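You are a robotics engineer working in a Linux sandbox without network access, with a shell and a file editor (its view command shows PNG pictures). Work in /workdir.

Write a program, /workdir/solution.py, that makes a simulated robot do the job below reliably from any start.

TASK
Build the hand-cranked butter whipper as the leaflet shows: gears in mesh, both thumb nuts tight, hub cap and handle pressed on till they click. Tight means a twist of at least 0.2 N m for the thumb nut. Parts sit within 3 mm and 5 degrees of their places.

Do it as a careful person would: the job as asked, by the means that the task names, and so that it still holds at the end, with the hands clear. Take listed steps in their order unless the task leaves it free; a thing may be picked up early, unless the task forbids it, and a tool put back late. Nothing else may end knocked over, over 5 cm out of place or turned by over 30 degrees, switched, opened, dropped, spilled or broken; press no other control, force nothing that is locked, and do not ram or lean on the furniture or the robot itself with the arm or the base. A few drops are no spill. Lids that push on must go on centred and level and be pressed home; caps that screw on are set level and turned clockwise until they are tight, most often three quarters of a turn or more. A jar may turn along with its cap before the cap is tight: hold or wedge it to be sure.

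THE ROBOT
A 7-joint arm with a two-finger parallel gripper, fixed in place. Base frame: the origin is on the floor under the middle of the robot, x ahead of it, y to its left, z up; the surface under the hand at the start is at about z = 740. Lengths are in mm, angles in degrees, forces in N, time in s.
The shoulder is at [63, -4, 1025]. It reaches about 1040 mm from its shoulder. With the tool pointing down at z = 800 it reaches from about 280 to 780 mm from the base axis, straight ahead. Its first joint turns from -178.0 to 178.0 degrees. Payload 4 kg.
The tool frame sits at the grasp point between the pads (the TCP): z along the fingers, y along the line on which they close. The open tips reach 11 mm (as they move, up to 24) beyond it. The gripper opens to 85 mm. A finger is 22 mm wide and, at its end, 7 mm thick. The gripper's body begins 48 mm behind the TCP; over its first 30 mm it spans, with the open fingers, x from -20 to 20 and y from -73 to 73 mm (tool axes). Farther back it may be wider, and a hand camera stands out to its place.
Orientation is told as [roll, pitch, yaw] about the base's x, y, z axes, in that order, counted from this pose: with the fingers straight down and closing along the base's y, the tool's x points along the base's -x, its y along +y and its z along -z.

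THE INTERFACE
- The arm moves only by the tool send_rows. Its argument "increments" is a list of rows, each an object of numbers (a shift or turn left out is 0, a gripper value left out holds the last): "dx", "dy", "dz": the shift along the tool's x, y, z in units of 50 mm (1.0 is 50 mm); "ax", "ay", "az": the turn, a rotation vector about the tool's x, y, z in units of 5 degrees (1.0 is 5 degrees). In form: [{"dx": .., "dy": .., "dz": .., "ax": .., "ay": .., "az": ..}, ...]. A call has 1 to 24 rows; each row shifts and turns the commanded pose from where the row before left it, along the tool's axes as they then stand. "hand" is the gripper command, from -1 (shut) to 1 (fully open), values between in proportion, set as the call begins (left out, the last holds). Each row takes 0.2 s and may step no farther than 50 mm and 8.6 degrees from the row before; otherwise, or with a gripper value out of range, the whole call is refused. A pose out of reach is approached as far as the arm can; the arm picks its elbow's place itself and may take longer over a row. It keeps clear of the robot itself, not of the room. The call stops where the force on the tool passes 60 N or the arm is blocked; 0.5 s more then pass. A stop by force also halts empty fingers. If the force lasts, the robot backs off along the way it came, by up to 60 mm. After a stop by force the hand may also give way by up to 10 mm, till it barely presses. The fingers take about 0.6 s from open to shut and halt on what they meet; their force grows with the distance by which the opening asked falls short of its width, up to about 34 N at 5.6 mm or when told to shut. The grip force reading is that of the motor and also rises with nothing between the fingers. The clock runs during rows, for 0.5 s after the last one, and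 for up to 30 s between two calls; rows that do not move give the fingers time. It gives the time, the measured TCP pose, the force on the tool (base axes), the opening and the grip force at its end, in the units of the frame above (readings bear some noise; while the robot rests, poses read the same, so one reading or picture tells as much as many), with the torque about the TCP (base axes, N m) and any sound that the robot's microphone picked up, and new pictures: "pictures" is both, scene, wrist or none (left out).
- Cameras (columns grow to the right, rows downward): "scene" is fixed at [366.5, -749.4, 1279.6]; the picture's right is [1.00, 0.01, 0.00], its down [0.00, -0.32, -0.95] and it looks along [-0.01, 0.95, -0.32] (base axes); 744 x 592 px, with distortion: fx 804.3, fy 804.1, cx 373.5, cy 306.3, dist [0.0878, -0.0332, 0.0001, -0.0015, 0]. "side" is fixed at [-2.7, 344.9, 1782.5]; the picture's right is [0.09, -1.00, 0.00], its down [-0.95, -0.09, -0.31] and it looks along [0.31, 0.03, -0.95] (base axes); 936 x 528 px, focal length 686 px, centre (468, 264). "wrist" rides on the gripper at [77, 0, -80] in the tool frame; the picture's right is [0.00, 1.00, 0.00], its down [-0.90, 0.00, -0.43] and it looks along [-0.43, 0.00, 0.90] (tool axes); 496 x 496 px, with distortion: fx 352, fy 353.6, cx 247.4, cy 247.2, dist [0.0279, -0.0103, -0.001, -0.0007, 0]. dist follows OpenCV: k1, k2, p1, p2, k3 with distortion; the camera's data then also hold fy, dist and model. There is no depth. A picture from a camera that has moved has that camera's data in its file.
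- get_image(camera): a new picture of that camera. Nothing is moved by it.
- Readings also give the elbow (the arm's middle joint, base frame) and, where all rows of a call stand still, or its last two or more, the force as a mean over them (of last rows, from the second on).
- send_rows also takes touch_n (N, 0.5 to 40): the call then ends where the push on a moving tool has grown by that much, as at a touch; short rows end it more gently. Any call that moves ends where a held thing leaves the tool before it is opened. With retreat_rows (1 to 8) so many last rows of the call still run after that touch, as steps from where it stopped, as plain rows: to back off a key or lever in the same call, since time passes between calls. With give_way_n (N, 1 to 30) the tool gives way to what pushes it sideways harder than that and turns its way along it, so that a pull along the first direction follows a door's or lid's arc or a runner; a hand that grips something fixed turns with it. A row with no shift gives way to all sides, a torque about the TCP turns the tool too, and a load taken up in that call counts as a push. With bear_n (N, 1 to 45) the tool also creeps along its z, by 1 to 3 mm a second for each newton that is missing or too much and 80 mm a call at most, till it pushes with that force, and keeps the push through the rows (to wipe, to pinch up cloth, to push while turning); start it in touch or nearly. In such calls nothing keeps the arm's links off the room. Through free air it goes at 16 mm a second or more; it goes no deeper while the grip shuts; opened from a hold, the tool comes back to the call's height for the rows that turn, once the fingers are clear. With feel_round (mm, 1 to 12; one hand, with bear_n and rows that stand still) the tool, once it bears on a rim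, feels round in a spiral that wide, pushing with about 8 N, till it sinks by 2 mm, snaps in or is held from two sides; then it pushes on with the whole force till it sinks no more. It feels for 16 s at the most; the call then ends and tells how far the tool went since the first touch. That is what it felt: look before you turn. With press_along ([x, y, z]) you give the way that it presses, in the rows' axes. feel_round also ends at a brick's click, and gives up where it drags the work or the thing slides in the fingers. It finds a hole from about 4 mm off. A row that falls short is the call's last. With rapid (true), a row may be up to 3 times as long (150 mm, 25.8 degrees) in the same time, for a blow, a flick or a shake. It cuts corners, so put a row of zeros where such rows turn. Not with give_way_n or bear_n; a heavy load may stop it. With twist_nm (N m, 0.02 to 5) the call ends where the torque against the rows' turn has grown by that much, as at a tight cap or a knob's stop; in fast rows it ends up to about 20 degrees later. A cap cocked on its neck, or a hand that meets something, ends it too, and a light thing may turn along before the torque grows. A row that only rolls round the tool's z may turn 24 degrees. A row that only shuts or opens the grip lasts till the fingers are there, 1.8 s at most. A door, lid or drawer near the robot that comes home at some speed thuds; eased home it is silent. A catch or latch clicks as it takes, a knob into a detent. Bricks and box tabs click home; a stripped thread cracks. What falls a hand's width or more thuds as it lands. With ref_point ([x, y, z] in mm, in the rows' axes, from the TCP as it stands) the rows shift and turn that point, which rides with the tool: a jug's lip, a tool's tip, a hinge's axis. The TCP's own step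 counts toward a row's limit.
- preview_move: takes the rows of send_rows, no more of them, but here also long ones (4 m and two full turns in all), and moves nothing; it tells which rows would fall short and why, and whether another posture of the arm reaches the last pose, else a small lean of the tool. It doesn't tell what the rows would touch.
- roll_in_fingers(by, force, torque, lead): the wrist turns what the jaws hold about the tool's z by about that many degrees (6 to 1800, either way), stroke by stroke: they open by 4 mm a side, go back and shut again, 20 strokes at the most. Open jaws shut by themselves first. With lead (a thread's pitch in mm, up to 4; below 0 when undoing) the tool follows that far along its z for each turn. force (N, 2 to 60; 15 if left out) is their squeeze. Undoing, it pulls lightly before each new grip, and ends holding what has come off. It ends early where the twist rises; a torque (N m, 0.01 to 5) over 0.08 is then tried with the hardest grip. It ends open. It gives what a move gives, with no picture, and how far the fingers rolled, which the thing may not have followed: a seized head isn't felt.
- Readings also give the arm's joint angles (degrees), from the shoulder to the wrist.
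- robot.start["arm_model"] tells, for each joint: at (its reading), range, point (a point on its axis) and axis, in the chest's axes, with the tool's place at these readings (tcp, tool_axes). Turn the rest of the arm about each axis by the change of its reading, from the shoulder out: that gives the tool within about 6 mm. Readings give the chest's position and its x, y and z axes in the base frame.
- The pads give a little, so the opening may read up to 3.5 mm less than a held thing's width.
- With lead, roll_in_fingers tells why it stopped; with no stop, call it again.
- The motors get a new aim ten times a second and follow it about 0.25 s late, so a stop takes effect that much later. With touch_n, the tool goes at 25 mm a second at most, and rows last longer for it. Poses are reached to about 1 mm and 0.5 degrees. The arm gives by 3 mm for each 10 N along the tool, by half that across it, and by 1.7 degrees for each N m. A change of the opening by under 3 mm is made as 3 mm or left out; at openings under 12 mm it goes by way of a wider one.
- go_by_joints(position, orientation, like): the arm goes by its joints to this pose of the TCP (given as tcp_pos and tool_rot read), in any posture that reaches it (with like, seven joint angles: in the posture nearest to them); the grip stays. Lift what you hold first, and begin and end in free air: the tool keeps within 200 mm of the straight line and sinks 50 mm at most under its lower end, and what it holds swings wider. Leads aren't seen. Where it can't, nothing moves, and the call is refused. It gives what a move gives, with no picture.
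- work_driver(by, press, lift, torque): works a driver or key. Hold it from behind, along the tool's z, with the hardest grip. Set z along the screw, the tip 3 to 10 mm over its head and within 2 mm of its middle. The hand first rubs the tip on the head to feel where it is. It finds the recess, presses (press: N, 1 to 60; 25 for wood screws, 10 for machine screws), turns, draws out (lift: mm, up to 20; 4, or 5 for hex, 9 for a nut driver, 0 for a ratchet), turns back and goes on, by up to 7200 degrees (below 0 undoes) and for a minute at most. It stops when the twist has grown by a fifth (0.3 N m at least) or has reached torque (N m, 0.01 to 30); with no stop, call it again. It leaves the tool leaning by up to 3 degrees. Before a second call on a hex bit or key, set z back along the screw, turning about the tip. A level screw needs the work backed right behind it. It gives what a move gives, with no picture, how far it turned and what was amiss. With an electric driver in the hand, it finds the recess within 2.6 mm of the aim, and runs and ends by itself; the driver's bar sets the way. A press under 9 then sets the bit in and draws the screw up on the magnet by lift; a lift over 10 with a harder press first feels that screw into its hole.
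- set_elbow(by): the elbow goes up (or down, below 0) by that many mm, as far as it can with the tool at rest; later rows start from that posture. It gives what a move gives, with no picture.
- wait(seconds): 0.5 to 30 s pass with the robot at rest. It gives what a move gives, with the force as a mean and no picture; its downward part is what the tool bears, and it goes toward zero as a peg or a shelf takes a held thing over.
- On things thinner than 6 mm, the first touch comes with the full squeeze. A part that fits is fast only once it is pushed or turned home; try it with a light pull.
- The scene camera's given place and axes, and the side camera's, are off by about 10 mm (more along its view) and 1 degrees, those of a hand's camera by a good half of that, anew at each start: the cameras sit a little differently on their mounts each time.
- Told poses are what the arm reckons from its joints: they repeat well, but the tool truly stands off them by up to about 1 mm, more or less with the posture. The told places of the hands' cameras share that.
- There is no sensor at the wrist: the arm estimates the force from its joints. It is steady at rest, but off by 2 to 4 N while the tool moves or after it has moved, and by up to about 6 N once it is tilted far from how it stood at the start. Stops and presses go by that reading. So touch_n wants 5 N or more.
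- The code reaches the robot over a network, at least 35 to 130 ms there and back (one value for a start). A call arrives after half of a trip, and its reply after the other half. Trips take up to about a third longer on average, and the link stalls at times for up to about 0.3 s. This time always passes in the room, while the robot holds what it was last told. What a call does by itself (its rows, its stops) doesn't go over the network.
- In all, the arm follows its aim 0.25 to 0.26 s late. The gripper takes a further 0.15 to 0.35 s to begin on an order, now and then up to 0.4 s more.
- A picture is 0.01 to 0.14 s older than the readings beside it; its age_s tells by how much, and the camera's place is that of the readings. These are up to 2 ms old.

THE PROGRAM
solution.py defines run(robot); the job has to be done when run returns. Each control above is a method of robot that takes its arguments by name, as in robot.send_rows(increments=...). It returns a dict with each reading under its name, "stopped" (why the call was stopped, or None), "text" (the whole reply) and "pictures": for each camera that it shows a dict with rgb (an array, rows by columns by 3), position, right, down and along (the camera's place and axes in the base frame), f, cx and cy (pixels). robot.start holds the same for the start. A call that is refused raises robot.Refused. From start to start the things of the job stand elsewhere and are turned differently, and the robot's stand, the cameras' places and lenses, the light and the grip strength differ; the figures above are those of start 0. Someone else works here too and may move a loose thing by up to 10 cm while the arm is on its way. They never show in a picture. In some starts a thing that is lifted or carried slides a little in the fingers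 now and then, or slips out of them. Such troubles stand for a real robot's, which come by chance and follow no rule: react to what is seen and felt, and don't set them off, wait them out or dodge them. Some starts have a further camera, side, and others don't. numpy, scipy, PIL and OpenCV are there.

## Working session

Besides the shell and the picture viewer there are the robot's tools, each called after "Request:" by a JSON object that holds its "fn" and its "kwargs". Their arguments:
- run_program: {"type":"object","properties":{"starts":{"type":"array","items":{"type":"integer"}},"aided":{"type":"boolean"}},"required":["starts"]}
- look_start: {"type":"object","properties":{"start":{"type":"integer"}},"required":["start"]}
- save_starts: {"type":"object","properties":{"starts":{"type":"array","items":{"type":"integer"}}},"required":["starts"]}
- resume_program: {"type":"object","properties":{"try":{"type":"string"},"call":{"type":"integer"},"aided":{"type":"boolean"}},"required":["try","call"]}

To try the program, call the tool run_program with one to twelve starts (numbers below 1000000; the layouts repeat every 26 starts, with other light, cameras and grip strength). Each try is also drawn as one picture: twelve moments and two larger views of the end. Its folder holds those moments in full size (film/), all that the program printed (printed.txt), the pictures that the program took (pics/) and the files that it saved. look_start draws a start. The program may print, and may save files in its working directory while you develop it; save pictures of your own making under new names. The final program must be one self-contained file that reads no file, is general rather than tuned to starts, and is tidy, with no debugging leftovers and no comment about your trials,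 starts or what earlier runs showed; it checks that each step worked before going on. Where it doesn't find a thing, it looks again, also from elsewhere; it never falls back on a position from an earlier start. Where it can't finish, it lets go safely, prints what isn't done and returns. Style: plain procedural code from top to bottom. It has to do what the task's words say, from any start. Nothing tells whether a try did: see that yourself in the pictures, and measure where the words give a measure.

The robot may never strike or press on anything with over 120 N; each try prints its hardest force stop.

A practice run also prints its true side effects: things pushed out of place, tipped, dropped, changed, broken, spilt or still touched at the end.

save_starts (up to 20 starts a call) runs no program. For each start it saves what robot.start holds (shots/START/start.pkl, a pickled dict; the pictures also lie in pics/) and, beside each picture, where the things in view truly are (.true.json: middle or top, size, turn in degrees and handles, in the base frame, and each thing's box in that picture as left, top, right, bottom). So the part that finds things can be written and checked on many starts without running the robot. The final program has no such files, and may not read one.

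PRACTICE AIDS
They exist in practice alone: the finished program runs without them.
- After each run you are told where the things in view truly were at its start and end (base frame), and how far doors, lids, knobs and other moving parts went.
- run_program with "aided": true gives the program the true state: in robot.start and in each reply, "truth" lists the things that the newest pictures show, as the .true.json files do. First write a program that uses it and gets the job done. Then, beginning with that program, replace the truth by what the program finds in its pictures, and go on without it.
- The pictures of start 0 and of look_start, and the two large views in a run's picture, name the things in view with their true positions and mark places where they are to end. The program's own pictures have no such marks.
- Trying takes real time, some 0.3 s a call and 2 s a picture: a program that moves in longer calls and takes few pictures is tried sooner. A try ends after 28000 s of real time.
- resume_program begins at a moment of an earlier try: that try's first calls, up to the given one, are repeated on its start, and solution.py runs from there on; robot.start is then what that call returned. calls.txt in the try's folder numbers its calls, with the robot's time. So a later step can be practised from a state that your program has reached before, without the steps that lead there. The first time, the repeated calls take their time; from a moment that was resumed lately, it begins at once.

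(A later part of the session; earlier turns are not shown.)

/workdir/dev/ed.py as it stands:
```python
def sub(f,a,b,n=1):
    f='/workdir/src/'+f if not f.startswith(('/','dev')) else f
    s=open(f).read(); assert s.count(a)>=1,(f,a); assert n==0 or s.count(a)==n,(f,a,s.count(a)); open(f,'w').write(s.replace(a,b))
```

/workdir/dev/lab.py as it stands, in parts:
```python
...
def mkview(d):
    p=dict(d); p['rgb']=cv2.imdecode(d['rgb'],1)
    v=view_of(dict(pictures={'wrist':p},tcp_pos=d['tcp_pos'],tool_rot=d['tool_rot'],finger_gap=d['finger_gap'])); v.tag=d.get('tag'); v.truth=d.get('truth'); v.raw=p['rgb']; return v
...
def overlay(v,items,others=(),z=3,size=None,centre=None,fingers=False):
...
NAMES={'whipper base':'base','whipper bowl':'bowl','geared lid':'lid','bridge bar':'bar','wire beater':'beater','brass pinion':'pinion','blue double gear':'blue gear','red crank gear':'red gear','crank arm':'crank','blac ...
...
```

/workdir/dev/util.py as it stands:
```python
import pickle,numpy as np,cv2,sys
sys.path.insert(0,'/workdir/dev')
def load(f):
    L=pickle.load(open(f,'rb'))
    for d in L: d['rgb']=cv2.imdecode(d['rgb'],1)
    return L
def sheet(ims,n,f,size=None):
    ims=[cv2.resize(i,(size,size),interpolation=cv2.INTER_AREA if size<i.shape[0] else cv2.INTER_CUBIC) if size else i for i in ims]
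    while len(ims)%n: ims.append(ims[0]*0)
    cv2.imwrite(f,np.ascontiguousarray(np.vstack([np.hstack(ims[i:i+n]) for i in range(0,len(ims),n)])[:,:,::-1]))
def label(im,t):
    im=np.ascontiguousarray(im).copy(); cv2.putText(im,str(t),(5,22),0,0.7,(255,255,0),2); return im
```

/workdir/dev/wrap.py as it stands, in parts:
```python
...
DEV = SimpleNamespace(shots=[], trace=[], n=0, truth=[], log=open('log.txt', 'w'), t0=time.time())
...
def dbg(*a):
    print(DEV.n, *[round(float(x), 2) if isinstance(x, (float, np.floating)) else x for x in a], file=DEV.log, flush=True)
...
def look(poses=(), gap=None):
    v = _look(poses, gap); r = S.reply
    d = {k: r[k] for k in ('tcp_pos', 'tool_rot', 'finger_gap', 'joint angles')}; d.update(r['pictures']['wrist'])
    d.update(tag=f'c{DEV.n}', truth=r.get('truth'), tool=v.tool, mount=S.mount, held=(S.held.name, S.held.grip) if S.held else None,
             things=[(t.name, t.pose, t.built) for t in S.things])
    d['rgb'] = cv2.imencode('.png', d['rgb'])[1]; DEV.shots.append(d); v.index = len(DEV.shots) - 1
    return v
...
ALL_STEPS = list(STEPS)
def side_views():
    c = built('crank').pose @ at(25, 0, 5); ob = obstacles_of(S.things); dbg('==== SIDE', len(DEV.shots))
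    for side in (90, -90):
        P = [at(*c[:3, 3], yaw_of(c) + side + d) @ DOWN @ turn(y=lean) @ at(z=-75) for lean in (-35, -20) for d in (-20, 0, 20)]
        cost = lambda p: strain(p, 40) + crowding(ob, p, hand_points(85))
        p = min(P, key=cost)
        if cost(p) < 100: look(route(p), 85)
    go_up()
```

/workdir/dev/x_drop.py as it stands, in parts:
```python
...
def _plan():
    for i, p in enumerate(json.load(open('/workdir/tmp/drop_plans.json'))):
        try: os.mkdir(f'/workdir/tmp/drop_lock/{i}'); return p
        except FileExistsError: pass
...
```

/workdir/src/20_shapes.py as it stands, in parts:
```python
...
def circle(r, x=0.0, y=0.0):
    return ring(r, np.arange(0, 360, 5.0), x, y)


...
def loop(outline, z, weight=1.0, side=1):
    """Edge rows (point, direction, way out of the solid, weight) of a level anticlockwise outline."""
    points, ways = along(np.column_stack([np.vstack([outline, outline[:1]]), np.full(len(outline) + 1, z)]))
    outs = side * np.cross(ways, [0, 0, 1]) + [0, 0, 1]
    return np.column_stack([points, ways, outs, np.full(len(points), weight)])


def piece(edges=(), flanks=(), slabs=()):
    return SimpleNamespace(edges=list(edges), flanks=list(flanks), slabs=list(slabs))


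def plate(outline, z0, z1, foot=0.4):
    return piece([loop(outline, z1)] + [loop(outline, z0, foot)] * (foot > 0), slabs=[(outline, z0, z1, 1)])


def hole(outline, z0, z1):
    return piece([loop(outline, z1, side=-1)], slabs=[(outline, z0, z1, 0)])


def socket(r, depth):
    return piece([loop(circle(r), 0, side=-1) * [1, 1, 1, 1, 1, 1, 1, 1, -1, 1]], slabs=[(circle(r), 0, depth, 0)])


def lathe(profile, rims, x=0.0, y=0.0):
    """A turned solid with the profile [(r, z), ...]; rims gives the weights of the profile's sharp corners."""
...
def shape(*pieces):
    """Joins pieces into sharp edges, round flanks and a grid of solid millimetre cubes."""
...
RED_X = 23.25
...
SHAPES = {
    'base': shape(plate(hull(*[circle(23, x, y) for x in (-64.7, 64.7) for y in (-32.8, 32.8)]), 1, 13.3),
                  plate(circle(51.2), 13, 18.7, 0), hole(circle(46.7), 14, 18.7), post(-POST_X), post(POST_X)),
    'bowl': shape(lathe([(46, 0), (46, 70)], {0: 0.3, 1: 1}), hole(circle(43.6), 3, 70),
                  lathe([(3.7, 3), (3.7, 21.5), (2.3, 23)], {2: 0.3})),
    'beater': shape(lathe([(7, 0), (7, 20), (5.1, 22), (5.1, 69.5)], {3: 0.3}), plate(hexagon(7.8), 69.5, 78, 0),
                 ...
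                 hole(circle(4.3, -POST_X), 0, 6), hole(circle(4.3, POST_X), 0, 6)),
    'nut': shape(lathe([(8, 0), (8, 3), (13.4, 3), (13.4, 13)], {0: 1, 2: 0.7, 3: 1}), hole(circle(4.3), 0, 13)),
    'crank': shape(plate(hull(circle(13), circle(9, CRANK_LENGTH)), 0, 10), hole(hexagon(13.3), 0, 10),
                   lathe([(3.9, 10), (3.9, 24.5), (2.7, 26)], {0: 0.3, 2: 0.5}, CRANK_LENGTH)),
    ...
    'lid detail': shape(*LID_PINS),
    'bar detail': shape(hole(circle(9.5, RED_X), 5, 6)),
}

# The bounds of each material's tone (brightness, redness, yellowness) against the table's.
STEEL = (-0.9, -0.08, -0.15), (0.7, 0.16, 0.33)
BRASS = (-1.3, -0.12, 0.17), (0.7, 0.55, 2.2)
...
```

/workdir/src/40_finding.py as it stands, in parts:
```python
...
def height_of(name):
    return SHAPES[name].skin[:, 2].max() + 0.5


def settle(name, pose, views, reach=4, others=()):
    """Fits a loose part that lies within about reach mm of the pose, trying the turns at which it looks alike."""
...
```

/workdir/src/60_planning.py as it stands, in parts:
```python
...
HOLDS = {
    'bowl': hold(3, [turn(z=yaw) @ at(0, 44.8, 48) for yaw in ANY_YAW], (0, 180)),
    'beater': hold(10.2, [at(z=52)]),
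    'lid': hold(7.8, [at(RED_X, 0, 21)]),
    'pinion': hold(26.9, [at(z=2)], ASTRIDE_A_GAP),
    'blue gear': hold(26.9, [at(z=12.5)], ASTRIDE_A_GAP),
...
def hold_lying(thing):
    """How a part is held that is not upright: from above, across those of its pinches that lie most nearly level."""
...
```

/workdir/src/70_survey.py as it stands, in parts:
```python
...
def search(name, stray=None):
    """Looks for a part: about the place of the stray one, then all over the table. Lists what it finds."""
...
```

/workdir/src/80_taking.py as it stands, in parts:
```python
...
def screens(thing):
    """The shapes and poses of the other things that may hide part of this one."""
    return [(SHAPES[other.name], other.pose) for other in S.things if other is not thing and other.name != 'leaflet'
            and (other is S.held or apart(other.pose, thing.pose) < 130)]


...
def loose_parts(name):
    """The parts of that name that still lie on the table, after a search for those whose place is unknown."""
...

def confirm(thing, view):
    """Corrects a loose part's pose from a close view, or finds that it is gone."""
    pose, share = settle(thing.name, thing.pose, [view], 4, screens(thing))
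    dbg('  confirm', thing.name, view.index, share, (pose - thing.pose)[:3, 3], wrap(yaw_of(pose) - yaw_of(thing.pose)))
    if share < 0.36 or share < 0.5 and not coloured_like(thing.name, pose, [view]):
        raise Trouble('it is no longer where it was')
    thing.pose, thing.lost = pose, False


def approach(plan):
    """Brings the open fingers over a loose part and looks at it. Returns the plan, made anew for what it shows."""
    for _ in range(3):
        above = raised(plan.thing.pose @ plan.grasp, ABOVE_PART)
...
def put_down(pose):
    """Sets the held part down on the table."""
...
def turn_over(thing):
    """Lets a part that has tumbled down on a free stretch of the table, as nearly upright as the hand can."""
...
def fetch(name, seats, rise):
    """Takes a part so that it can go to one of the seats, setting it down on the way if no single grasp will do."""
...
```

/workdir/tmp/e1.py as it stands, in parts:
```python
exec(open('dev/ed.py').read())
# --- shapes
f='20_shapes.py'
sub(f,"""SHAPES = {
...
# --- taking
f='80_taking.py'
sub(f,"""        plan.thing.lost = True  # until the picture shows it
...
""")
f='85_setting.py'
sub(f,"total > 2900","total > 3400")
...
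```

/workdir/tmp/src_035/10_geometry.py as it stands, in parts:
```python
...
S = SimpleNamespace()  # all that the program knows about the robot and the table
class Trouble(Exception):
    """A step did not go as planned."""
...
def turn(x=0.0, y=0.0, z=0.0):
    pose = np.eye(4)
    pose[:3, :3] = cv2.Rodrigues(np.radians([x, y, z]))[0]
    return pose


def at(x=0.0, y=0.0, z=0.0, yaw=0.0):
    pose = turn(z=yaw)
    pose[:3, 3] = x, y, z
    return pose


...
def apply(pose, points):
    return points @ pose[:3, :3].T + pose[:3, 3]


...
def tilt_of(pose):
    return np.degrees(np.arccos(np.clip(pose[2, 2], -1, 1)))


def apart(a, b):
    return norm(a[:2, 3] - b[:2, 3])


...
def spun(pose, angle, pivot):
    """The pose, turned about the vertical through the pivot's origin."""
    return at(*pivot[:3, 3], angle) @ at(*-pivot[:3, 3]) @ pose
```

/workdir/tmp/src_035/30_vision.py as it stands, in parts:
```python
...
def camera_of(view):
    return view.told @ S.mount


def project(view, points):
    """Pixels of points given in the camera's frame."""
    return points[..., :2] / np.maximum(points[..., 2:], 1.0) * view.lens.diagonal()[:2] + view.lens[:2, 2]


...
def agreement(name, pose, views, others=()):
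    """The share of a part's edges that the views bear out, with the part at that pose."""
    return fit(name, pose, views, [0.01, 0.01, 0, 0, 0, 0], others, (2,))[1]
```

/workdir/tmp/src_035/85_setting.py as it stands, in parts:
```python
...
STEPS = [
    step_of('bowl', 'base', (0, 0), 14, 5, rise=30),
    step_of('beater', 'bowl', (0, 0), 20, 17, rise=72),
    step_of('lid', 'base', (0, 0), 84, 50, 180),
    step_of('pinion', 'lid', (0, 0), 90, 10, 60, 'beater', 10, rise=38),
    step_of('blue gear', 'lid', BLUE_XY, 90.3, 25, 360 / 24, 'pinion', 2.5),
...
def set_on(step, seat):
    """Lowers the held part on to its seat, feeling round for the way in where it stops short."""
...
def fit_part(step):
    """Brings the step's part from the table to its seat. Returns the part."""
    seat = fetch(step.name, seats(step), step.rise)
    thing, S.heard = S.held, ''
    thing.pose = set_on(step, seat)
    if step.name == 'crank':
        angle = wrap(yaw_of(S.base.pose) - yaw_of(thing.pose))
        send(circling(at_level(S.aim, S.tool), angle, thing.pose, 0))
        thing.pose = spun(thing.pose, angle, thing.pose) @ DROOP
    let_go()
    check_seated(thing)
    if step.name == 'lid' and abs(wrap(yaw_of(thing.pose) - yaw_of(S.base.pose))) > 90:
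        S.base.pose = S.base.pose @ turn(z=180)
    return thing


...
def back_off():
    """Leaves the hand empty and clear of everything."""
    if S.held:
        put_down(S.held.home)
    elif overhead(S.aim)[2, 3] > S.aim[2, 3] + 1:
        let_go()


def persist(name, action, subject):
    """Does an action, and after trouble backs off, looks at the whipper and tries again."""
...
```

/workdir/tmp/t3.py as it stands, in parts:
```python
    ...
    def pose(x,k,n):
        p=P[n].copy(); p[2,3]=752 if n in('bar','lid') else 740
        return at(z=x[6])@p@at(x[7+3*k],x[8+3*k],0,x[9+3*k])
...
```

```bash
cd /workdir && cat > tmp/t2.py <<'E'
exec(open('/workdir/dev/lab.py').read())
import re
def flipped(name,pose): return pose@at(z=height_of(name))@turn(x=180)
SHAPES['nut foot']=shape(lathe([(8,0),(8,3)],{0:1})); SHAPES['nut foot'].flanks=np.zeros((0,8))
SHAPES['cap foot']=shape(plate(circle(3.7),0,1,1)); SHAPES['cap foot'].edges=SHAPES['cap foot'].edges[SHAPES['cap foot'].edges[:,2]>0.5]
SHAPES['nut under']=shape(plate(circle(8),12,13,0)); SHAPES['cap under']=shape(hole(circle(3.7),12,13))
ims=[]
for r in sys.argv[1:]:
    L=pickle.load(open(r+'/shots.pkl','rb')); txt=''
    for l in open(r+'/log.txt'):
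        m=re.search(r'confirm (nut|cap) (\d+)',l)
        if not m: continue
        n,k=m.group(1),int(m.group(2)); x=L[k]; v=mkview(x); v.tool=x['tool']; S.mount=x['mount']; S.calibrated=True
        p=min([p for a,p,b in x['things'] if a==n and not b],key=lambda p:apart(p,v.tool))
        t=min([t for t in x['truth'] if NAMES.get(t['name'])==n],key=lambda t:norm(np.array(t['centre'][:2])-p[:2,3]))
        a=settle(n,p,[v]); b=settle(n,flipped(n,p),[v])
        txt+=f" | {n} true{t.get('tilt',0)} up {a[1]:.2f} flip {b[1]:.2f} det {agreement(n+' under',flipped(n,b[0]),[v]):.2f}"
        if t.get('tilt',0)>100 or len(ims)<1: ims+=[overlay(v,[],z=4,size=400,centre=project(v,apply(inv(camera_of(v)),p[:3,3]+[0,0,6]))),overlay(v,[(n,b[0])],z=4,size=400)]
    print(r[5:],txt,flush=True)
cv2.imwrite('tmp/a.jpg',np.vstack([np.hstack(ims[:4]),np.hstack(ims[4:8])])[:,:,::-1])
E
python tmp/t2.py runs/038_start154 runs/039_start154 runs/038_start150 runs/035*;  cat tmp/o0.txt | cut -c1-110
```

```text
038_start154  | nut true0 up 0.81 flip 0.44 det 0.04 | nut true0 up 0.69 flip 0.31 det 0.01 | nut true0 up 0.70 flip 0.33 det 0.01 | nut true180 up 0.74 flip 0.69 det 0.40 | nut true180 up 0.73 flip 0.64 det 0.41
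039_start154  | nut true180 up 0.77 flip 0.70 det 0.42
038_start150  | cap true0 up 0.72 flip 0.48 det 0.01 | cap true0 up 0.81 flip 0.55 det 0.07 | cap true0 up 0.81 flip 0.54 det 0.04 | cap true0 up 0.71 flip 0.48 det 0.01
035_start133  | nut true0 up 0.85 flip 0.42 det 0.01 | nut true0 up 0.83 flip 0.42 det 0.02 | cap true0 up 0.76 flip 0.56 det 0.04
035_start136  | nut true0 up 0.80 flip 0.40 det 0.00 | nut true0 up 0.84 flip 0.44 det 0.00 | cap true0 up 0.70 flip 0.51 det 0.01
035_start138  | nut true0 up 0.79 flip 0.41 det 0.01 | nut true0 up 0.78 flip 0.41 det 0.02 | cap true0 up 0.67 flip 0.48 det 0.04
035_start140  | nut true0 up 0.81 flip 0.39 det 0.02 | nut true0 up 0.83 flip 0.41 det 0.03 | cap true0 up 0.77 flip 0.57 det 0.10
035_start145  | nut true0 up 0.80 flip 0.40 det 0.04 | nut true0 up 0.77 flip 0.36 det 0.01 | cap true0 up 0.75 flip 0.51 det 0.00
035_start146  | nut true0 up 0.73 flip 0.33 det 0.00 | nut true0 up 0.81 flip 0.42 det 0.01 | cap true0 up 0.76 flip 0.54 det 0.00
035_start147  | nut true0 up 0.84 flip 0.43 det 0.00 | nut true0 up 0.82 flip 0.39 det 0.00 | cap true0 up 0.70 flip 0.50 det 0.00
035_start148  | nut true0 up 0.76 flip 0.40 det 0.04 | nut true0 up 0.77 flip 0.38 det 0.03 | cap true0 up 0.72 flip 0.51 det 0.09
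beater     r440 tilt 113 -> 8 cost 64 leans 31 75 height 0 crowd 4 0 1.6s
beater     r585 tilt 113 -> 23 cost 108 leans 17 75 height 0 crowd 18 0 1.7s
lid        r592 tilt 152 -> 43 cost 120 leans 58 65 height 0 crowd 3 0 1.3s
lid        r410 tilt 161 -> 42 cost 114 leans 55 65 height 0 crowd 3 0 1.6s
lid        r626 tilt 142 -> 31 cost 102 leans 59 65 height 0 crowd 3 0 0.7s
pinion     r505 tilt 90 -> 0 cost 69 leans 33 60 height 12 crowd 4 6 0.7s
blue gear  r580 tilt 90 -> 0 cost 50 leans 56 35 height 6 crowd 4 2 1.7s
blue gear  r494 tilt 134 -> 44 cost 100 leans 30 60 height 0 crowd 4 0 1.1s
blue gear  r501 tilt 180 -> 75 cost 150 leans 45 60 height 0 crowd 3 0 14.5s
red gear   r540 tilt 121 -> 17 cost 81 leans 56 50 height 0 crowd 10 0 2.7s
sleeve     r619 tilt 90 -> 0 cost 85 leans 26 68 height 12 crowd 3 1 1.7s
nut        r552 tilt 90 -> 0 cost 52 leans 56 35 height 6 crowd 5 2 2.9s
```

View /workdir/tmp/a.jpg

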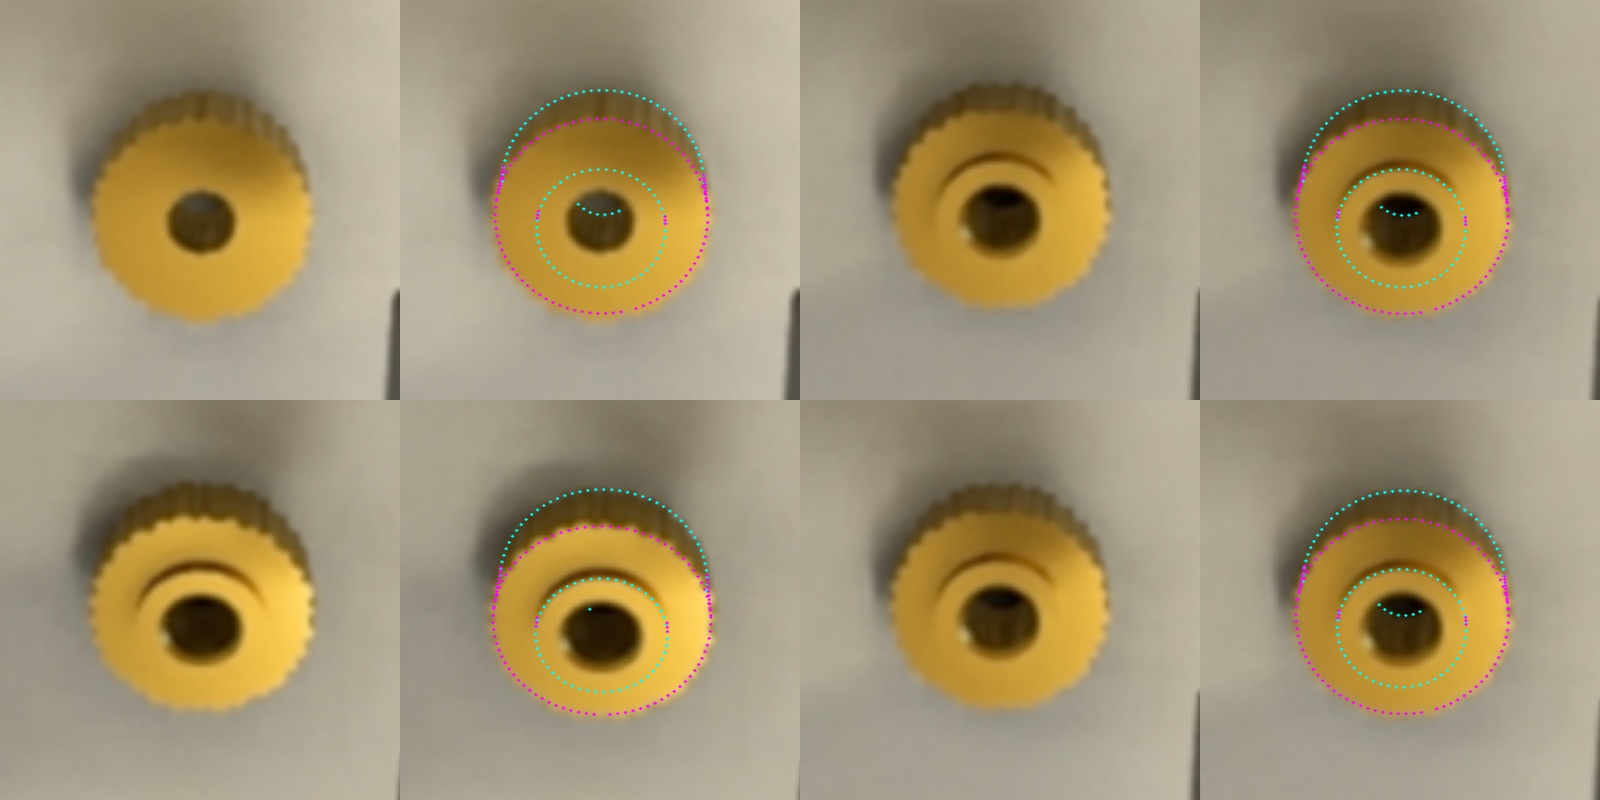

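```bash
cd /workdir && python - <<'E'
exec(open('dev/ed.py').read())
sub('20_shapes.py',"""    'nut': shape(lathe([(8, 0), (8, 3), (13.4, 3), (13.4, 13)], {0: 1, 2: 0.7, 3: 1}), hole(circle(4.3), 0, 13)),
""","""    'nut': shape(lathe([(8, 0), (8, 3), (13.4, 3), (13.4, 13)], {0: 0.7, 2: 0.7, 3: 1}), hole(circle(4.3), 0, 13),
                 socket(4.9, 1)),
""")
sub('20_shapes.py',"""    'bar detail': shape(hole(circle(9.5, RED_X), 5, 6)),
""","""    'bar detail': shape(hole(circle(9.5, RED_X), 5, 6)),
    # A foot shows only where the part stands on its head.
    'nut foot': shape(socket(8, 1)),
    'cap foot': shape(socket(3.7, 1)),
""")
sub('20_shapes.py',"""    return piece([loop(circle(r), 0, side=-1) * [1, 1, 1, 1, 1, 1, 1, 1, -1, 1]], slabs=[(circle(r), 0, depth, 0)])
""","""    \"\"\"A round hole in the underside.\"\"\"
    edges = loop(circle(r), 0, side=-1)
    edges[:, 8] = -1
    return piece([edges], slabs=[(circle(r), 0, depth, 0)])
""")
sub('80_taking.py','''def confirm(thing, view):
    """Corrects a loose part's pose from a close view, or finds that it is gone."""
    pose, share = settle(thing.name, thing.pose, [view], 4, screens(thing))
''','''def settle_either_way_up(thing, view):
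    """Fits a part that looks much the same on its head as on its foot."""
    poses = sorted([thing.pose, thing.pose @ at(z=height_of(thing.name)) @ turn(x=180)], key=tilt_of)
    on_foot, on_head = [settle(thing.name, pose, [view], 4, screens(thing)) for pose in poses]
    dbg('  way up', on_foot[1], on_head[1], agreement(thing.name + ' foot', on_head[0], [view]))
    return on_head if agreement(thing.name + ' foot', on_head[0], [view]) > 0.22 else on_foot


def confirm(thing, view):
    """Corrects a loose part's pose from a close view, or finds that it is gone."""
    expected = thing.pose
    if thing.name + ' foot' in SHAPES and abs(expected[2, 2]) > 0.7:
        pose, share = settle_either_way_up(thing, view)
    else:
        pose, share = settle(thing.name, expected, [view], 4, screens(thing))
''')
sub('80_taking.py',"""    thing.pose, thing.lost = pose, False


def approach""","""    thing.pose, thing.lost = pose, False
    if abs(tilt_of(pose) - tilt_of(expected)) > 90:
        raise Trouble('it stands the other way up')


def approach""")
sub('85_setting.py',"""    thing.pose = set_on(step, seat)
    if step.name == 'crank':
""","""    try:
        thing.pose = set_on(step, seat)
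    except Trouble:
        if S.held or apart(S.tool @ thing.grip, seat) > 3:
            raise
        thing.pose, thing.lost = seat, False  # it has slipped out right over its seat
    if step.name == 'crank' and S.held:
""")
E
cat > dev/x_tumble.py <<'E'


# ================================================================ DEV ONLY: parts are upset on the table, then fetched
import os, random, json
def _plan():
    for i, p in enumerate(json.load(open('/workdir/tmp/tumble_plans.json'))):
        try: os.mkdir(f'/workdir/tmp/drop_lock/{i}'); return p
        except FileExistsError: pass
PLAN = _plan(); TARGET = [None]
STEPS_ALL = list(STEPS)
_turnovers = turnovers
def turnovers(name, frame):
    out = _turnovers(name, frame)
    if TARGET[0] is None: return out
    return [(p, 1.4 * abs(tilt_of(p) - TARGET[0]) + c - 1.4 * tilt_of(p)) for p, c in out]
def told(name):
    return [(np.array(t['centre']).round(), t.get('tilt', 0)) for t in DEV.truth if NAMES.get(t['name']) == name]
def newest(name):
    return [t for t in S.things if t.name == name and not t.built][-1]
def upset(job):
    name, target = job
    for _ in range(3):
        loose_parts(name); thing = newest(name)
        if tilt_of(thing.pose) > (45 if target < 130 else 130): return
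        keep = HOLDS[name]
        if name in ('crank', 'lid', 'blue gear') and target < 130 and tilt_of(thing.pose) < 20: HOLDS[name] = hold_lying(thing)
        TARGET[0] = target
        try: turn_over(thing)
        finally: TARGET[0] = None; HOLDS[name] = keep
        dbg('UPSET', name, 'seen', newest(name).pose[:3, 3], tilt_of(newest(name).pose), 'lost', newest(name).lost, 'true', told(name))
def right(job):
    name, home = job
    others = [t for t in S.things if t.name == name and t is not newest(name)]
    for t in others: t.built = True
    try: seat = fetch(name, [(spun(home, a, home), 0) for a in range(0, 360, 30)], 25)
    finally:
        for t in others: t.built = False
    thing = S.held; put_down(seat); look()
    dbg('RIGHTED', name, seat[:3, 3], 'true', told(name))
def build(step):
    if step is not STEPS[0]: return
    for name, target in PLAN:
        dbg('==== RIG', name, target, S.reply['clock']); S.shunned = []
        try:
            home = newest(name).pose
            persist(name, upset, (name, target))
            persist(name, right, (name, home))
        except Trouble as e:
            dbg('FAILED', name, e); S.things = [t for t in S.things if not t.lost]
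            with suppress(Trouble): back_off()
def side_views(): pass
E
cat > tmp/tumble_plans.json <<'E'
[[["cap",180],["sleeve",90],["pinion",90]],
 [["nut",180],["crank",90],["red gear",120]],
 [["beater",113],["blue gear",180],["cap",90]],
 [["lid",150],["crank",160],["nut",90]]]
E
rm -rf tmp/drop_lock/*; sed -i 's/^def side_views():/def side_views():/' dev/wrap.py; dev/build.sh dev/x_tumble.py; python tmp/t2.py runs/039_start154 runs/035_start133
```

```text
1791 solution.py
039_start154  | nut true180 up 0.74 flip 0.75 det 0.43
035_start133  | nut true0 up 0.85 flip 0.44 det 0.01 | nut true0 up 0.82 flip 0.45 det 0.02 | cap true0 up 0.76 flip 0.56 det 0.04
Traceback (most recent call last):
  File "/workdir/tmp/t2.py", line 20, in <module>
    cv2.imwrite('tmp/a.jpg',np.vstack([np.hstack(ims[:4]),np.hstack(ims[4:8])])[:,:,::-1])
                                                          ~~~~~~~~~^^^^^^^^^^
    return _nx.concatenate(arrs, 1, dtype=dtype, casting=casting)
           ~~~~~~~~~~~~~~~^^^^^^^^^^^^^^^^^^^^^^^^^^^^^^^^^^^^^^^
ValueError: need at least one array to concatenate
```

Request:
{"fn": "run_program", "kwargs": {"starts": [160,161,162,163], "aided": true}}

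```text
start 160: the program ran to its end; ended at 512 s after 160 calls; force stops 0; side effects: none; picture: runs/040_start160/film.png
truly, at the start (base frame, mm): whipper base middle [336.0, 609.0, 807.0], turned 118.0 degrees; whipper bowl middle [131.0, 633.0, 775.0], turned -45.0 degrees; geared lid middle [40.0, 749.0, 760.0], turned 16.0 degrees; bridge bar middle [594.0, 396.0, 755.0], turned 45.0 degrees; wire beater middle [284.0, 804.0, 780.0], turned -60.0 degrees; brass pinion middle [354.0, 297.0, 745.0], turned 39.0 degrees; blue double gear middle [308.0, 456.0, 751.0], turned -132.0 degrees; red crank gear middle [586.0, 517.0, 767.0], turned 29.0 degrees; crank arm middle [190.0, 706.0, 753.0], turned 5.0 degrees; black spacer sleeve middle [178.0, 563.0, 753.0], turned 32.0 degrees; black spacer sleeve middle [523.0, 609.0, 753.0], turned 4.0 degrees; thumb nut middle [482.0, 501.0, 746.0], turned 33.0 degrees; thumb nut middle [482.0, 152.0, 746.0], turned -70.0 degrees; black hub cap middle [404.0, 340.0, 746.0], turned -156.0 degrees; wooden crank handle middle [524.0, 461.0, 753.0], turned -153.0 degrees
truly, at the end (base frame, mm): whipper base middle [336.0, 609.0, 807.0], turned 118.0 degrees; whipper bowl middle [126.0, 616.0, 775.0], turned -47.0 degrees; geared lid middle [39.0, 748.0, 760.0], turned -44.0 degrees; bridge bar middle [594.0, 396.0, 755.0], turned 45.0 degrees; wire beater middle [284.0, 804.0, 780.0], turned -60.0 degrees; brass pinion middle [354.0, 297.0, 745.0], turned 39.0 degrees; blue double gear middle [308.0, 456.0, 751.0], turned -132.0 degrees; red crank gear middle [586.0, 517.0, 767.0], turned 29.0 degrees; crank arm middle [190.0, 706.0, 753.0], turned 5.0 degrees; black spacer sleeve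 middle [178.0, 563.0, 753.0], turned 32.0 degrees; black spacer sleeve middle [523.0, 609.0, 753.0], turned 4.0 degrees; thumb nut middle [482.0, 502.0, 746.0], turned -125.0 degrees; thumb nut middle [482.0, 152.0, 746.0], turned -70.0 degrees; black hub cap middle [404.0, 340.0, 746.0], turned -156.0 degrees; wooden crank handle middle [524.0, 461.0, 753.0], turned -153.0 degrees; bar rest middle [594.0, 396.0, 746.0], turned -45.0 degrees
lid: the fingers did not close on it
lid: it is no longer where it was
crank: the fingers did not get round it
crank: the fingers did not get round it
crank: the fingers did not get round it
crank: the fingers did not get round it
crank: the fingers did not get round it
crank: the fingers did not get round it
calls 160 pics 82 real 713 clock 511.9

start 161: the program ran to its end; ended at 1084 s after 293 calls; force stops 0; side effects: none; picture: runs/040_start161/film.png
truly, at the start (base frame, mm): whipper base middle [368.0, 584.0, 807.0], turned -48.0 degrees; whipper bowl middle [121.0, 626.0, 775.0], turned -47.0 degrees; geared lid middle [140.0, 837.0, 772.0], turned 39.0 degrees; bridge bar middle [579.0, 331.0, 755.0], turned 62.0 degrees; wire beater middle [210.0, 577.0, 780.0], turned 137.0 degrees; brass pinion middle [471.0, 413.0, 745.0], turned 158.0 degrees; blue double gear middle [148.0, 472.0, 751.0], turned -6.0 degrees; red crank gear middle [330.0, 459.0, 767.0], turned -43.0 degrees; crank arm middle [228.0, 748.0, 753.0], turned 86.0 degrees; black spacer sleeve middle [193.0, 379.0, 753.0], turned -52.0 degrees; black spacer sleeve middle [425.0, 386.0, 753.0], turned -23.0 degrees; thumb nut middle [249.0, 413.0, 746.0], turned -125.0 degrees; thumb nut middle [477.0, 329.0, 746.0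], turned 108.0 degrees; black hub cap middle [258.0, 339.0, 746.0], turned 142.0 degrees; wooden crank handle middle [405.0, 273.0, 753.0], turned 27.0 degrees
truly, at the end (base frame, mm): whipper base middle [368.0, 584.0, 807.0], turned -48.0 degrees; whipper bowl middle [121.0, 626.0, 775.0], turned -47.0 degrees; geared lid middle [140.0, 837.0, 772.0], turned 39.0 degrees; bridge bar middle [579.0, 331.0, 755.0], turned 62.0 degrees; wire beater middle [206.0, 585.0, 780.0], turned -73.0 degrees; brass pinion middle [471.0, 413.0, 745.0], turned 158.0 degrees; blue double gear middle [147.0, 472.0, 751.0], turned 114.0 degrees; red crank gear middle [330.0, 459.0, 767.0], turned -43.0 degrees; crank arm middle [228.0, 748.0, 753.0], turned 86.0 degrees; black spacer sleeve middle [193.0, 379.0, 753.0], turned -52.0 degrees; black spacer sleeve middle [425.0, 386.0, 753.0], turned -23.0 degrees; thumb nut middle [249.0, 413.0, 746.0], turned -125.0 degrees; thumb nut middle [477.0, 329.0, 746.0], turned 108.0 degrees; black hub cap middle [764.0, 312.0, 746.0], turned 121.0 degrees; wooden crank handle middle [405.0, 273.0, 753.0], turned 27.0 degrees; copper pot middle [710.0, 250.0, 784.0], turned -44.0 degrees
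blue gear: it does not stay upright
cap: it slipped out of the fingers
cap: it is no longer where it was
cap: it stands the other way up
cap: it is no longer where it was
cap: it stands the other way up
cap: it is no longer where it was
calls 293 pics 171 real 1494 clock 1084.4

start 162: the program ran to its end; ended at 764 s after 225 calls; force stops 0; side effects: none; picture: runs/040_start162/film.png
truly, at the start (base frame, mm): whipper base middle [318.0, 522.0, 807.0], turned -47.0 degrees; whipper bowl middle [42.0, 609.0, 775.0], turned -38.0 degrees; geared lid middle [195.0, 733.0, 772.0], turned 7.0 degrees; bridge bar middle [655.0, 368.0, 755.0], turned 57.0 degrees; wire beater middle [353.0, 669.0, 780.0], turned -119.0 degrees; brass pinion middle [542.0, 247.0, 745.0], turned -44.0 degrees; blue double gear middle [441.0, 397.0, 751.0], turned -41.0 degrees; red crank gear middle [484.0, 523.0, 767.0], turned 15.0 degrees; crank arm middle [418.0, 164.0, 753.0], turned 174.0 degrees; black spacer sleeve middle [139.0, 504.0, 753.0], turned -96.0 degrees; black spacer sleeve middle [532.0, 466.0, 753.0], turned -122.0 degrees; thumb nut middle [394.0, 354.0, 746.0], turned 52.0 degrees; thumb nut middle [488.0, 276.0, 746.0], turned 19.0 degrees; black hub cap middle [586.0, 263.0, 746.0], turned -24.0 degrees; wooden crank handle middle [537.0, 366.0, 753.0], turned 20.0 degrees; copper onion dome middle [576.0, 117.0, 780.0], turned -45.0 degrees
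truly, at the end (base frame, mm): whipper base middle [318.0, 522.0, 807.0], turned -47.0 degrees; whipper bowl middle [42.0, 609.0, 775.0], turned -38.0 degrees; geared lid middle [195.0, 733.0, 772.0], turned 7.0 degrees; bridge bar middle [655.0, 368.0, 755.0], turned 57.0 degrees; wire beater middle [353.0, 669.0, 780.0], turned -119.0 degrees; brass pinion middle [542.0, 247.0, 745.0], turned -44.0 degrees; blue double gear middle [441.0, 397.0, 751.0], turned -41.0 degrees; red crank gear middle [425.0, 248.0, 756.0], turned 175.0 degrees; crank arm middle [473.0, 311.0, 752.0], turned 52.0 degrees; black spacer sleeve middle [139.0, 504.0, 753.0], turned -96.0 degrees; black spacer sleeve middle [532.0, 466.0, 753.0], turned -122.0 degrees; thumb nut middle [394.0, 354.0, 746.0], turned 52.0 degrees; thumb nut middle [625.0, 8.0, 753.0], turned -30.0 degrees; black hub cap middle [586.0, 263.0, 746.0], turned -24.0 degrees; wooden crank handle middle [537.0, 366.0, 753.0], turned 20.0 degrees; copper onion dome middle [576.0, 117.0, 780.0], turned -45.0 degrees
crank: it slipped out of the fingers
crank: it is no longer where it was
crank: the fingers did not close on it
crank: the fingers did not close on it
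crank: the fingers did not close on it
crank: the fingers did not close on it
crank: the fingers did not close on it
red gear: the fingers did not get round it
red gear: the fingers did not get round it
red gear: it is no longer where it was
red gear: the fingers did not get round it
red gear: the fingers did not get round it
red gear: the fingers did not get round it
calls 225 pics 147 real 1088 clock 763.5

start 163: the program ran to its end; ended at 1023 s after 314 calls; force stops 1, the hardest at 60 N; side effects: none; picture: runs/040_start163/film.png
truly, at the start (base frame, mm): whipper base middle [277.0, 501.0, 807.0], turned -97.0 degrees; whipper bowl middle [118.0, 594.0, 775.0], turned 121.0 degrees; geared lid middle [47.0, 752.0, 772.0], turned 45.0 degrees; bridge bar middle [586.0, 383.0, 755.0], turned 47.0 degrees; wire beater middle [217.0, 717.0, 780.0], turned 178.0 degrees; brass pinion middle [311.0, 660.0, 745.0], turned 122.0 degrees; blue double gear middle [410.0, 406.0, 751.0], turned -111.0 degrees; red crank gear middle [332.0, 336.0, 767.0], turned -100.0 degrees; crank arm middle [10.0, 521.0, 753.0], turned -76.0 degrees; black spacer sleeve middle [353.0, 244.0, 753.0], turned -43.0 degrees; black spacer sleeve middle [353.0, 636.0, 753.0], turned 117.0 degrees; thumb nut middle [671.0, 355.0, 746.0], turned 86.0 degrees; thumb nut middle [448.0, 182.0, 746.0], turned -30.0 degrees; black hub cap middle [444.0, 287.0, 746.0], turned 13.0 degrees; wooden crank handle middle [472.0, 478.0, 753.0], turned 19.0 degrees; lid rest middle [35.0, 721.0, 746.0], turned -70.0 degrees
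truly, at the end (base frame, mm): whipper base middle [277.0, 501.0, 807.0], turned -97.0 degrees; whipper bowl middle [118.0, 594.0, 775.0], turned 121.0 degrees; geared lid middle [47.0, 752.0, 772.0], turned 45.0 degrees; bridge bar middle [586.0, 383.0, 755.0], turned 47.0 degrees; wire beater middle [217.0, 717.0, 780.0], turned 178.0 degrees; brass pinion middle [550.0, 228.0, 754.0], turned 30.0 degrees; blue double gear middle [410.0, 406.0, 751.0], turned -111.0 degrees; red crank gear middle [332.0, 336.0, 767.0], turned -100.0 degrees; crank arm middle [10.0, 521.0, 753.0], turned -76.0 degrees; black spacer sleeve middle [353.0, 244.0, 753.0], turned -43.0 degrees; black spacer sleeve middle [843.0, 332.0, 749.0], turned 124.0 degrees; thumb nut middle [671.0, 355.0, 746.0], turned 86.0 degrees; thumb nut middle [448.0, 182.0, 746.0], turned -30.0 degrees; black hub cap middle [445.0, 288.0, 746.0], turned -30.0 degrees; wooden crank handle middle [472.0, 478.0, 753.0], turned 19.0 degrees; copper column middle [613.0, 94.0, 770.0], turned -52.0 degrees
cap: it slipped out of the fingers
sleeve: it slipped out of the fingers
sleeve: it is no longer where it was
sleeve: it is no longer where it was
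sleeve: stopped in row 6: the force on the tool passed its limit at 60 N (the readings are from after the stop); the commanded pose is now the measured one
sleeve: it is no longer where it was
pinion: it is no longer where it was
pinion: it is no longer where it was
pinion: it is no longer where it was
pinion: it is no longer where it was
pinion: it is no longer where it was
pinion: stopped in row 13: the held thing left the tool; the commanded pose is now the measured one
calls 314 pics 229 real 1426 clock 1023.0
```

```bash
cd /workdir; grep -v "grip \|free spot\|whipper" runs/040_start160/log.txt | cut -c1-200
```

```text
19 calibration 0.5 [ 0.2 -1.4  4.6] [0.4 0.4 1. ]
19 survey, missing []
19 ==== STEP 0 bowl clock 45.2
19 ==== RIG lid 150 45.2
19   turn over lid 114.64 0.49 -> 105.0 leans 40.42 65.0
19 lid plan 114.64 [ 71.6 749.7 832.2] lean 40.42 rolls 96.06 -94.58
21   confirm lid 19 0.86 [ 0.5 -0.3  0.2] -0.16
24   around 20 left -0.38 0.85 [-0.1  0.2 -0.1] [-0.1  0.9  0.5]
29   slid? 0.68 0.69 [-0.   0.  -0.4] [ 0.1  0.1 -0.1]
36 found again lid [451.1 414.8 770.2] from [439.  422.1 800.7]
36 UPSET lid seen [451.1 414.8 770.2] 151.94 lost False true [(array([443., 413., 752.]), 152)]
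36   turn over lid 138.74 151.94 -> 58.03 leans 40.91 70.0
36 lid plan 138.74 [419.8 343.9 844.8] lean 40.91 rolls 19.69 -34.23
37   confirm lid 26 0.81 [ 0.5 -0.6  0.8] 0.03
40   around 27 left -0.15 0.67 [ 0.1  0.2 -0.3] [0.5 0.2 0.3]
45   slid? 0.44 0.72 [ 0.3  0.  -0.8] [-0.  -4.  -0.4]
51 found again lid [479.6 244.4 747.9] from [478.9 245.1 808.3]
51   turn over lid 148.44 178.6 -> 59.38 leans 45.01 75.0
51 lid plan 148.44 [437.3 315.1 812.5] lean 45.01 rolls 39.43 -79.25
52   confirm lid 33 0.47 [-0.2  0.2  2.8] 0.14
55   around 34 left 0.08 0.44 [-0.7 -0.   0. ] [0.5 0.5 0. ]
56 TROUBLE lid the fingers did not close on it
59   turn over lid 151.78 174.31 -> 63.07 leans 45.2 75.0
59 lid plan 151.78 [438.4 315.7 814.2] lean 45.2 rolls 44.07 -79.03
60   confirm lid 36 0.34 [-0.2 -3.9 -0.9] -3.03
60 TROUBLE lid it is no longer where it was
66 found again lid [478.4 241.2 740.6] from [479.4 244.7 750.7]
66 lid plan 4.96 [492.  222.9 832.2] lean 8.02 rolls 48.07 -15.73
67   confirm lid 41 0.89 [ 0.  -0.1 -0. ] 0.09
70   around 42 left -0.32 0.84 [-0.  -0.2  0. ] [ 0.3  0.7 -0.1]
78 RIGHTED lid [ 38.1 749.3 740.7] true [(array([ 39., 748., 760.]), 0)]
78 ==== RIG crank 160 264.9
78   turn over crank 400.01 0.0 -> 90.0 leans 40.0 50.0
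78 crank plan 400.01 [152.4 704.2 811.8] lean 40.0 rolls -105.93 -42.56
79   confirm crank 46 0.68 [ 0.8 -0.1  0.4] -0.07
82   around 47 left 42.1 0.69 [-0.3  0.   0.1] [-0.6 -0.1 42.4]
82 TROUBLE crank the fingers did not get round it
85   turn over crank 405.51 0.0 -> 90.0 leans 32.0 58.0
85 crank plan 405.51 [156.2 704.4 812.9] lean 32.0 rolls -100.23 -98.49
86   confirm crank 49 0.65 [-0.1  0.   0.4] 0.05
89   around 50 left 31.5 0.66 [ 0.  -0.1  0.1] [ 0.   0.  31.7]
89 TROUBLE crank the fingers did not get round it
92   turn over crank 404.08 0.0 -> 90.0 leans 40.0 50.0
92 crank plan 404.08 [153.  704.1 812.6] lean 40.0 rolls -105.87 -42.56
93   confirm crank 52 0.68 [-0.   0.3  0.1] 0.05
96   around 53 left 33.33 0.69 [-0.1 -0.4  0.1] [ 0.6 -0.5 33.8]
96 TROUBLE crank the fingers did not get round it
99   turn over crank 401.26 0.0 -> 90.0 leans 40.0 50.0
99 crank plan 401.26 [153.  704.4 812.7] lean 40.0 rolls -105.81 -42.56
100   confirm crank 55 0.66 [-0.  -0.4  0.1] 0.02
103   around 56 left 32.57 0.69 [-0.1  0.1  0.1] [ 0.4  0.3 32.6]
103 TROUBLE crank the fingers did not get round it
106   turn over crank 402.46 0.0 -> 90.0 leans 40.0 50.0
106 crank plan 402.46 [152.9 704.  812.7] lean 40.0 rolls -105.89 -42.56
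107   confirm crank 58 0.66 [-0.2  0.2  0.1] -0.0
110   around 59 left 31.64 0.68 [ 0.  -0.3  0.1] [ 0.5 -0.4 31.9]
110 TROUBLE crank the fingers did not get round it
113   turn over crank 401.09 0.0 -> 90.0 leans 40.0 50.0
113 crank plan 401.09 [152.7 704.2 812.9] lean 40.0 rolls -105.85 -42.56
114   confirm crank 61 0.67 [ 0.3  0.  -0. ] -0.01
117   around 62 left 31.36 0.68 [-0.2 -0.1  0. ] [ 0.1 -0.3 31.5]
117 TROUBLE crank the fingers did not get round it
117 FAILED crank no way with the crank
119 ==== RIG nut 90 377.3
119   turn over nut 70.61 0.0 -> 90.0 leans 40.0 50.0
119 nut plan 70.61 [471.2 493.8 812.8] lean 40.0 rolls -6.28 -39.57
121   way up 0.55 0.32 0.0
121   confirm nut 63 0.55 [ 0.  -0.3  0.2] -180.0
124   around 64 left -0.67 0.53 [0.3 0.1 0.1] [ 0.6  0.7 -0.6]
128   slid? 0.44 0.52 [-0.4 -0.   1.9] [ 0.3  6.8 -0.5]
134 found again nut [435.7 424.8 753.3] from [436.3 424.4 765.9]
134 UPSET nut seen [435.7 424.8 753.3] 90.0 lost False true [(array([441., 418., 754.]), 90), (array([482., 152., 746.]), 0)]
134   turn over nut 53.59 90.0 -> 0.0 leans 56.36 35.0
134 nut plan 53.59 [444.1 400.2 816.7] lean 56.36 rolls 93.67 18.2
136   confirm nut 70 0.64 [ 0.6 -0.3  0.1] -0.31
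139   around 71 left -0.21 0.64 [0.1 0.  0.1] [0.6 0.3 0.1]
149 found again nut [478.4 248.  740.1] from [478. 248. 746.]
149 nut plan 14.07 [478.4 248.  811.8] lean 0.0 rolls -0.65 9.88
150   way up 0.74 0.36 0.01
150   confirm nut 77 0.74 [-0.2 -0.1  0.5] 0.0
153   around 78 left -0.56 0.67 [0.4 0.2 0.1] [ 0.5  0.3 -0. ]
160 RIGHTED nut [480.  502.7 739.7] true [(array([482., 502., 746.]), 0), (array([482., 152., 746.]), 0)]
160 ==== STEP 1 beater clock 511.9
160 ==== STEP 2 lid clock 511.9
160 ==== STEP 3 pinion clock 511.9
160 ==== STEP 4 blue gear clock 511.9
160 ==== STEP 5 red gear clock 511.9
160 ==== STEP 6 sleeve clock 511.9
160 ==== STEP 7 sleeve clock 511.9
160 ==== STEP 8 bar clock 511.9
160 ==== STEP 9 nut clock 511.9
160 ==== STEP 10 nut clock 511.9
160 ==== STEP 11 crank clock 511.9
160 ==== STEP 12 cap clock 511.9
160 ==== STEP 13 handle clock 511.9
```

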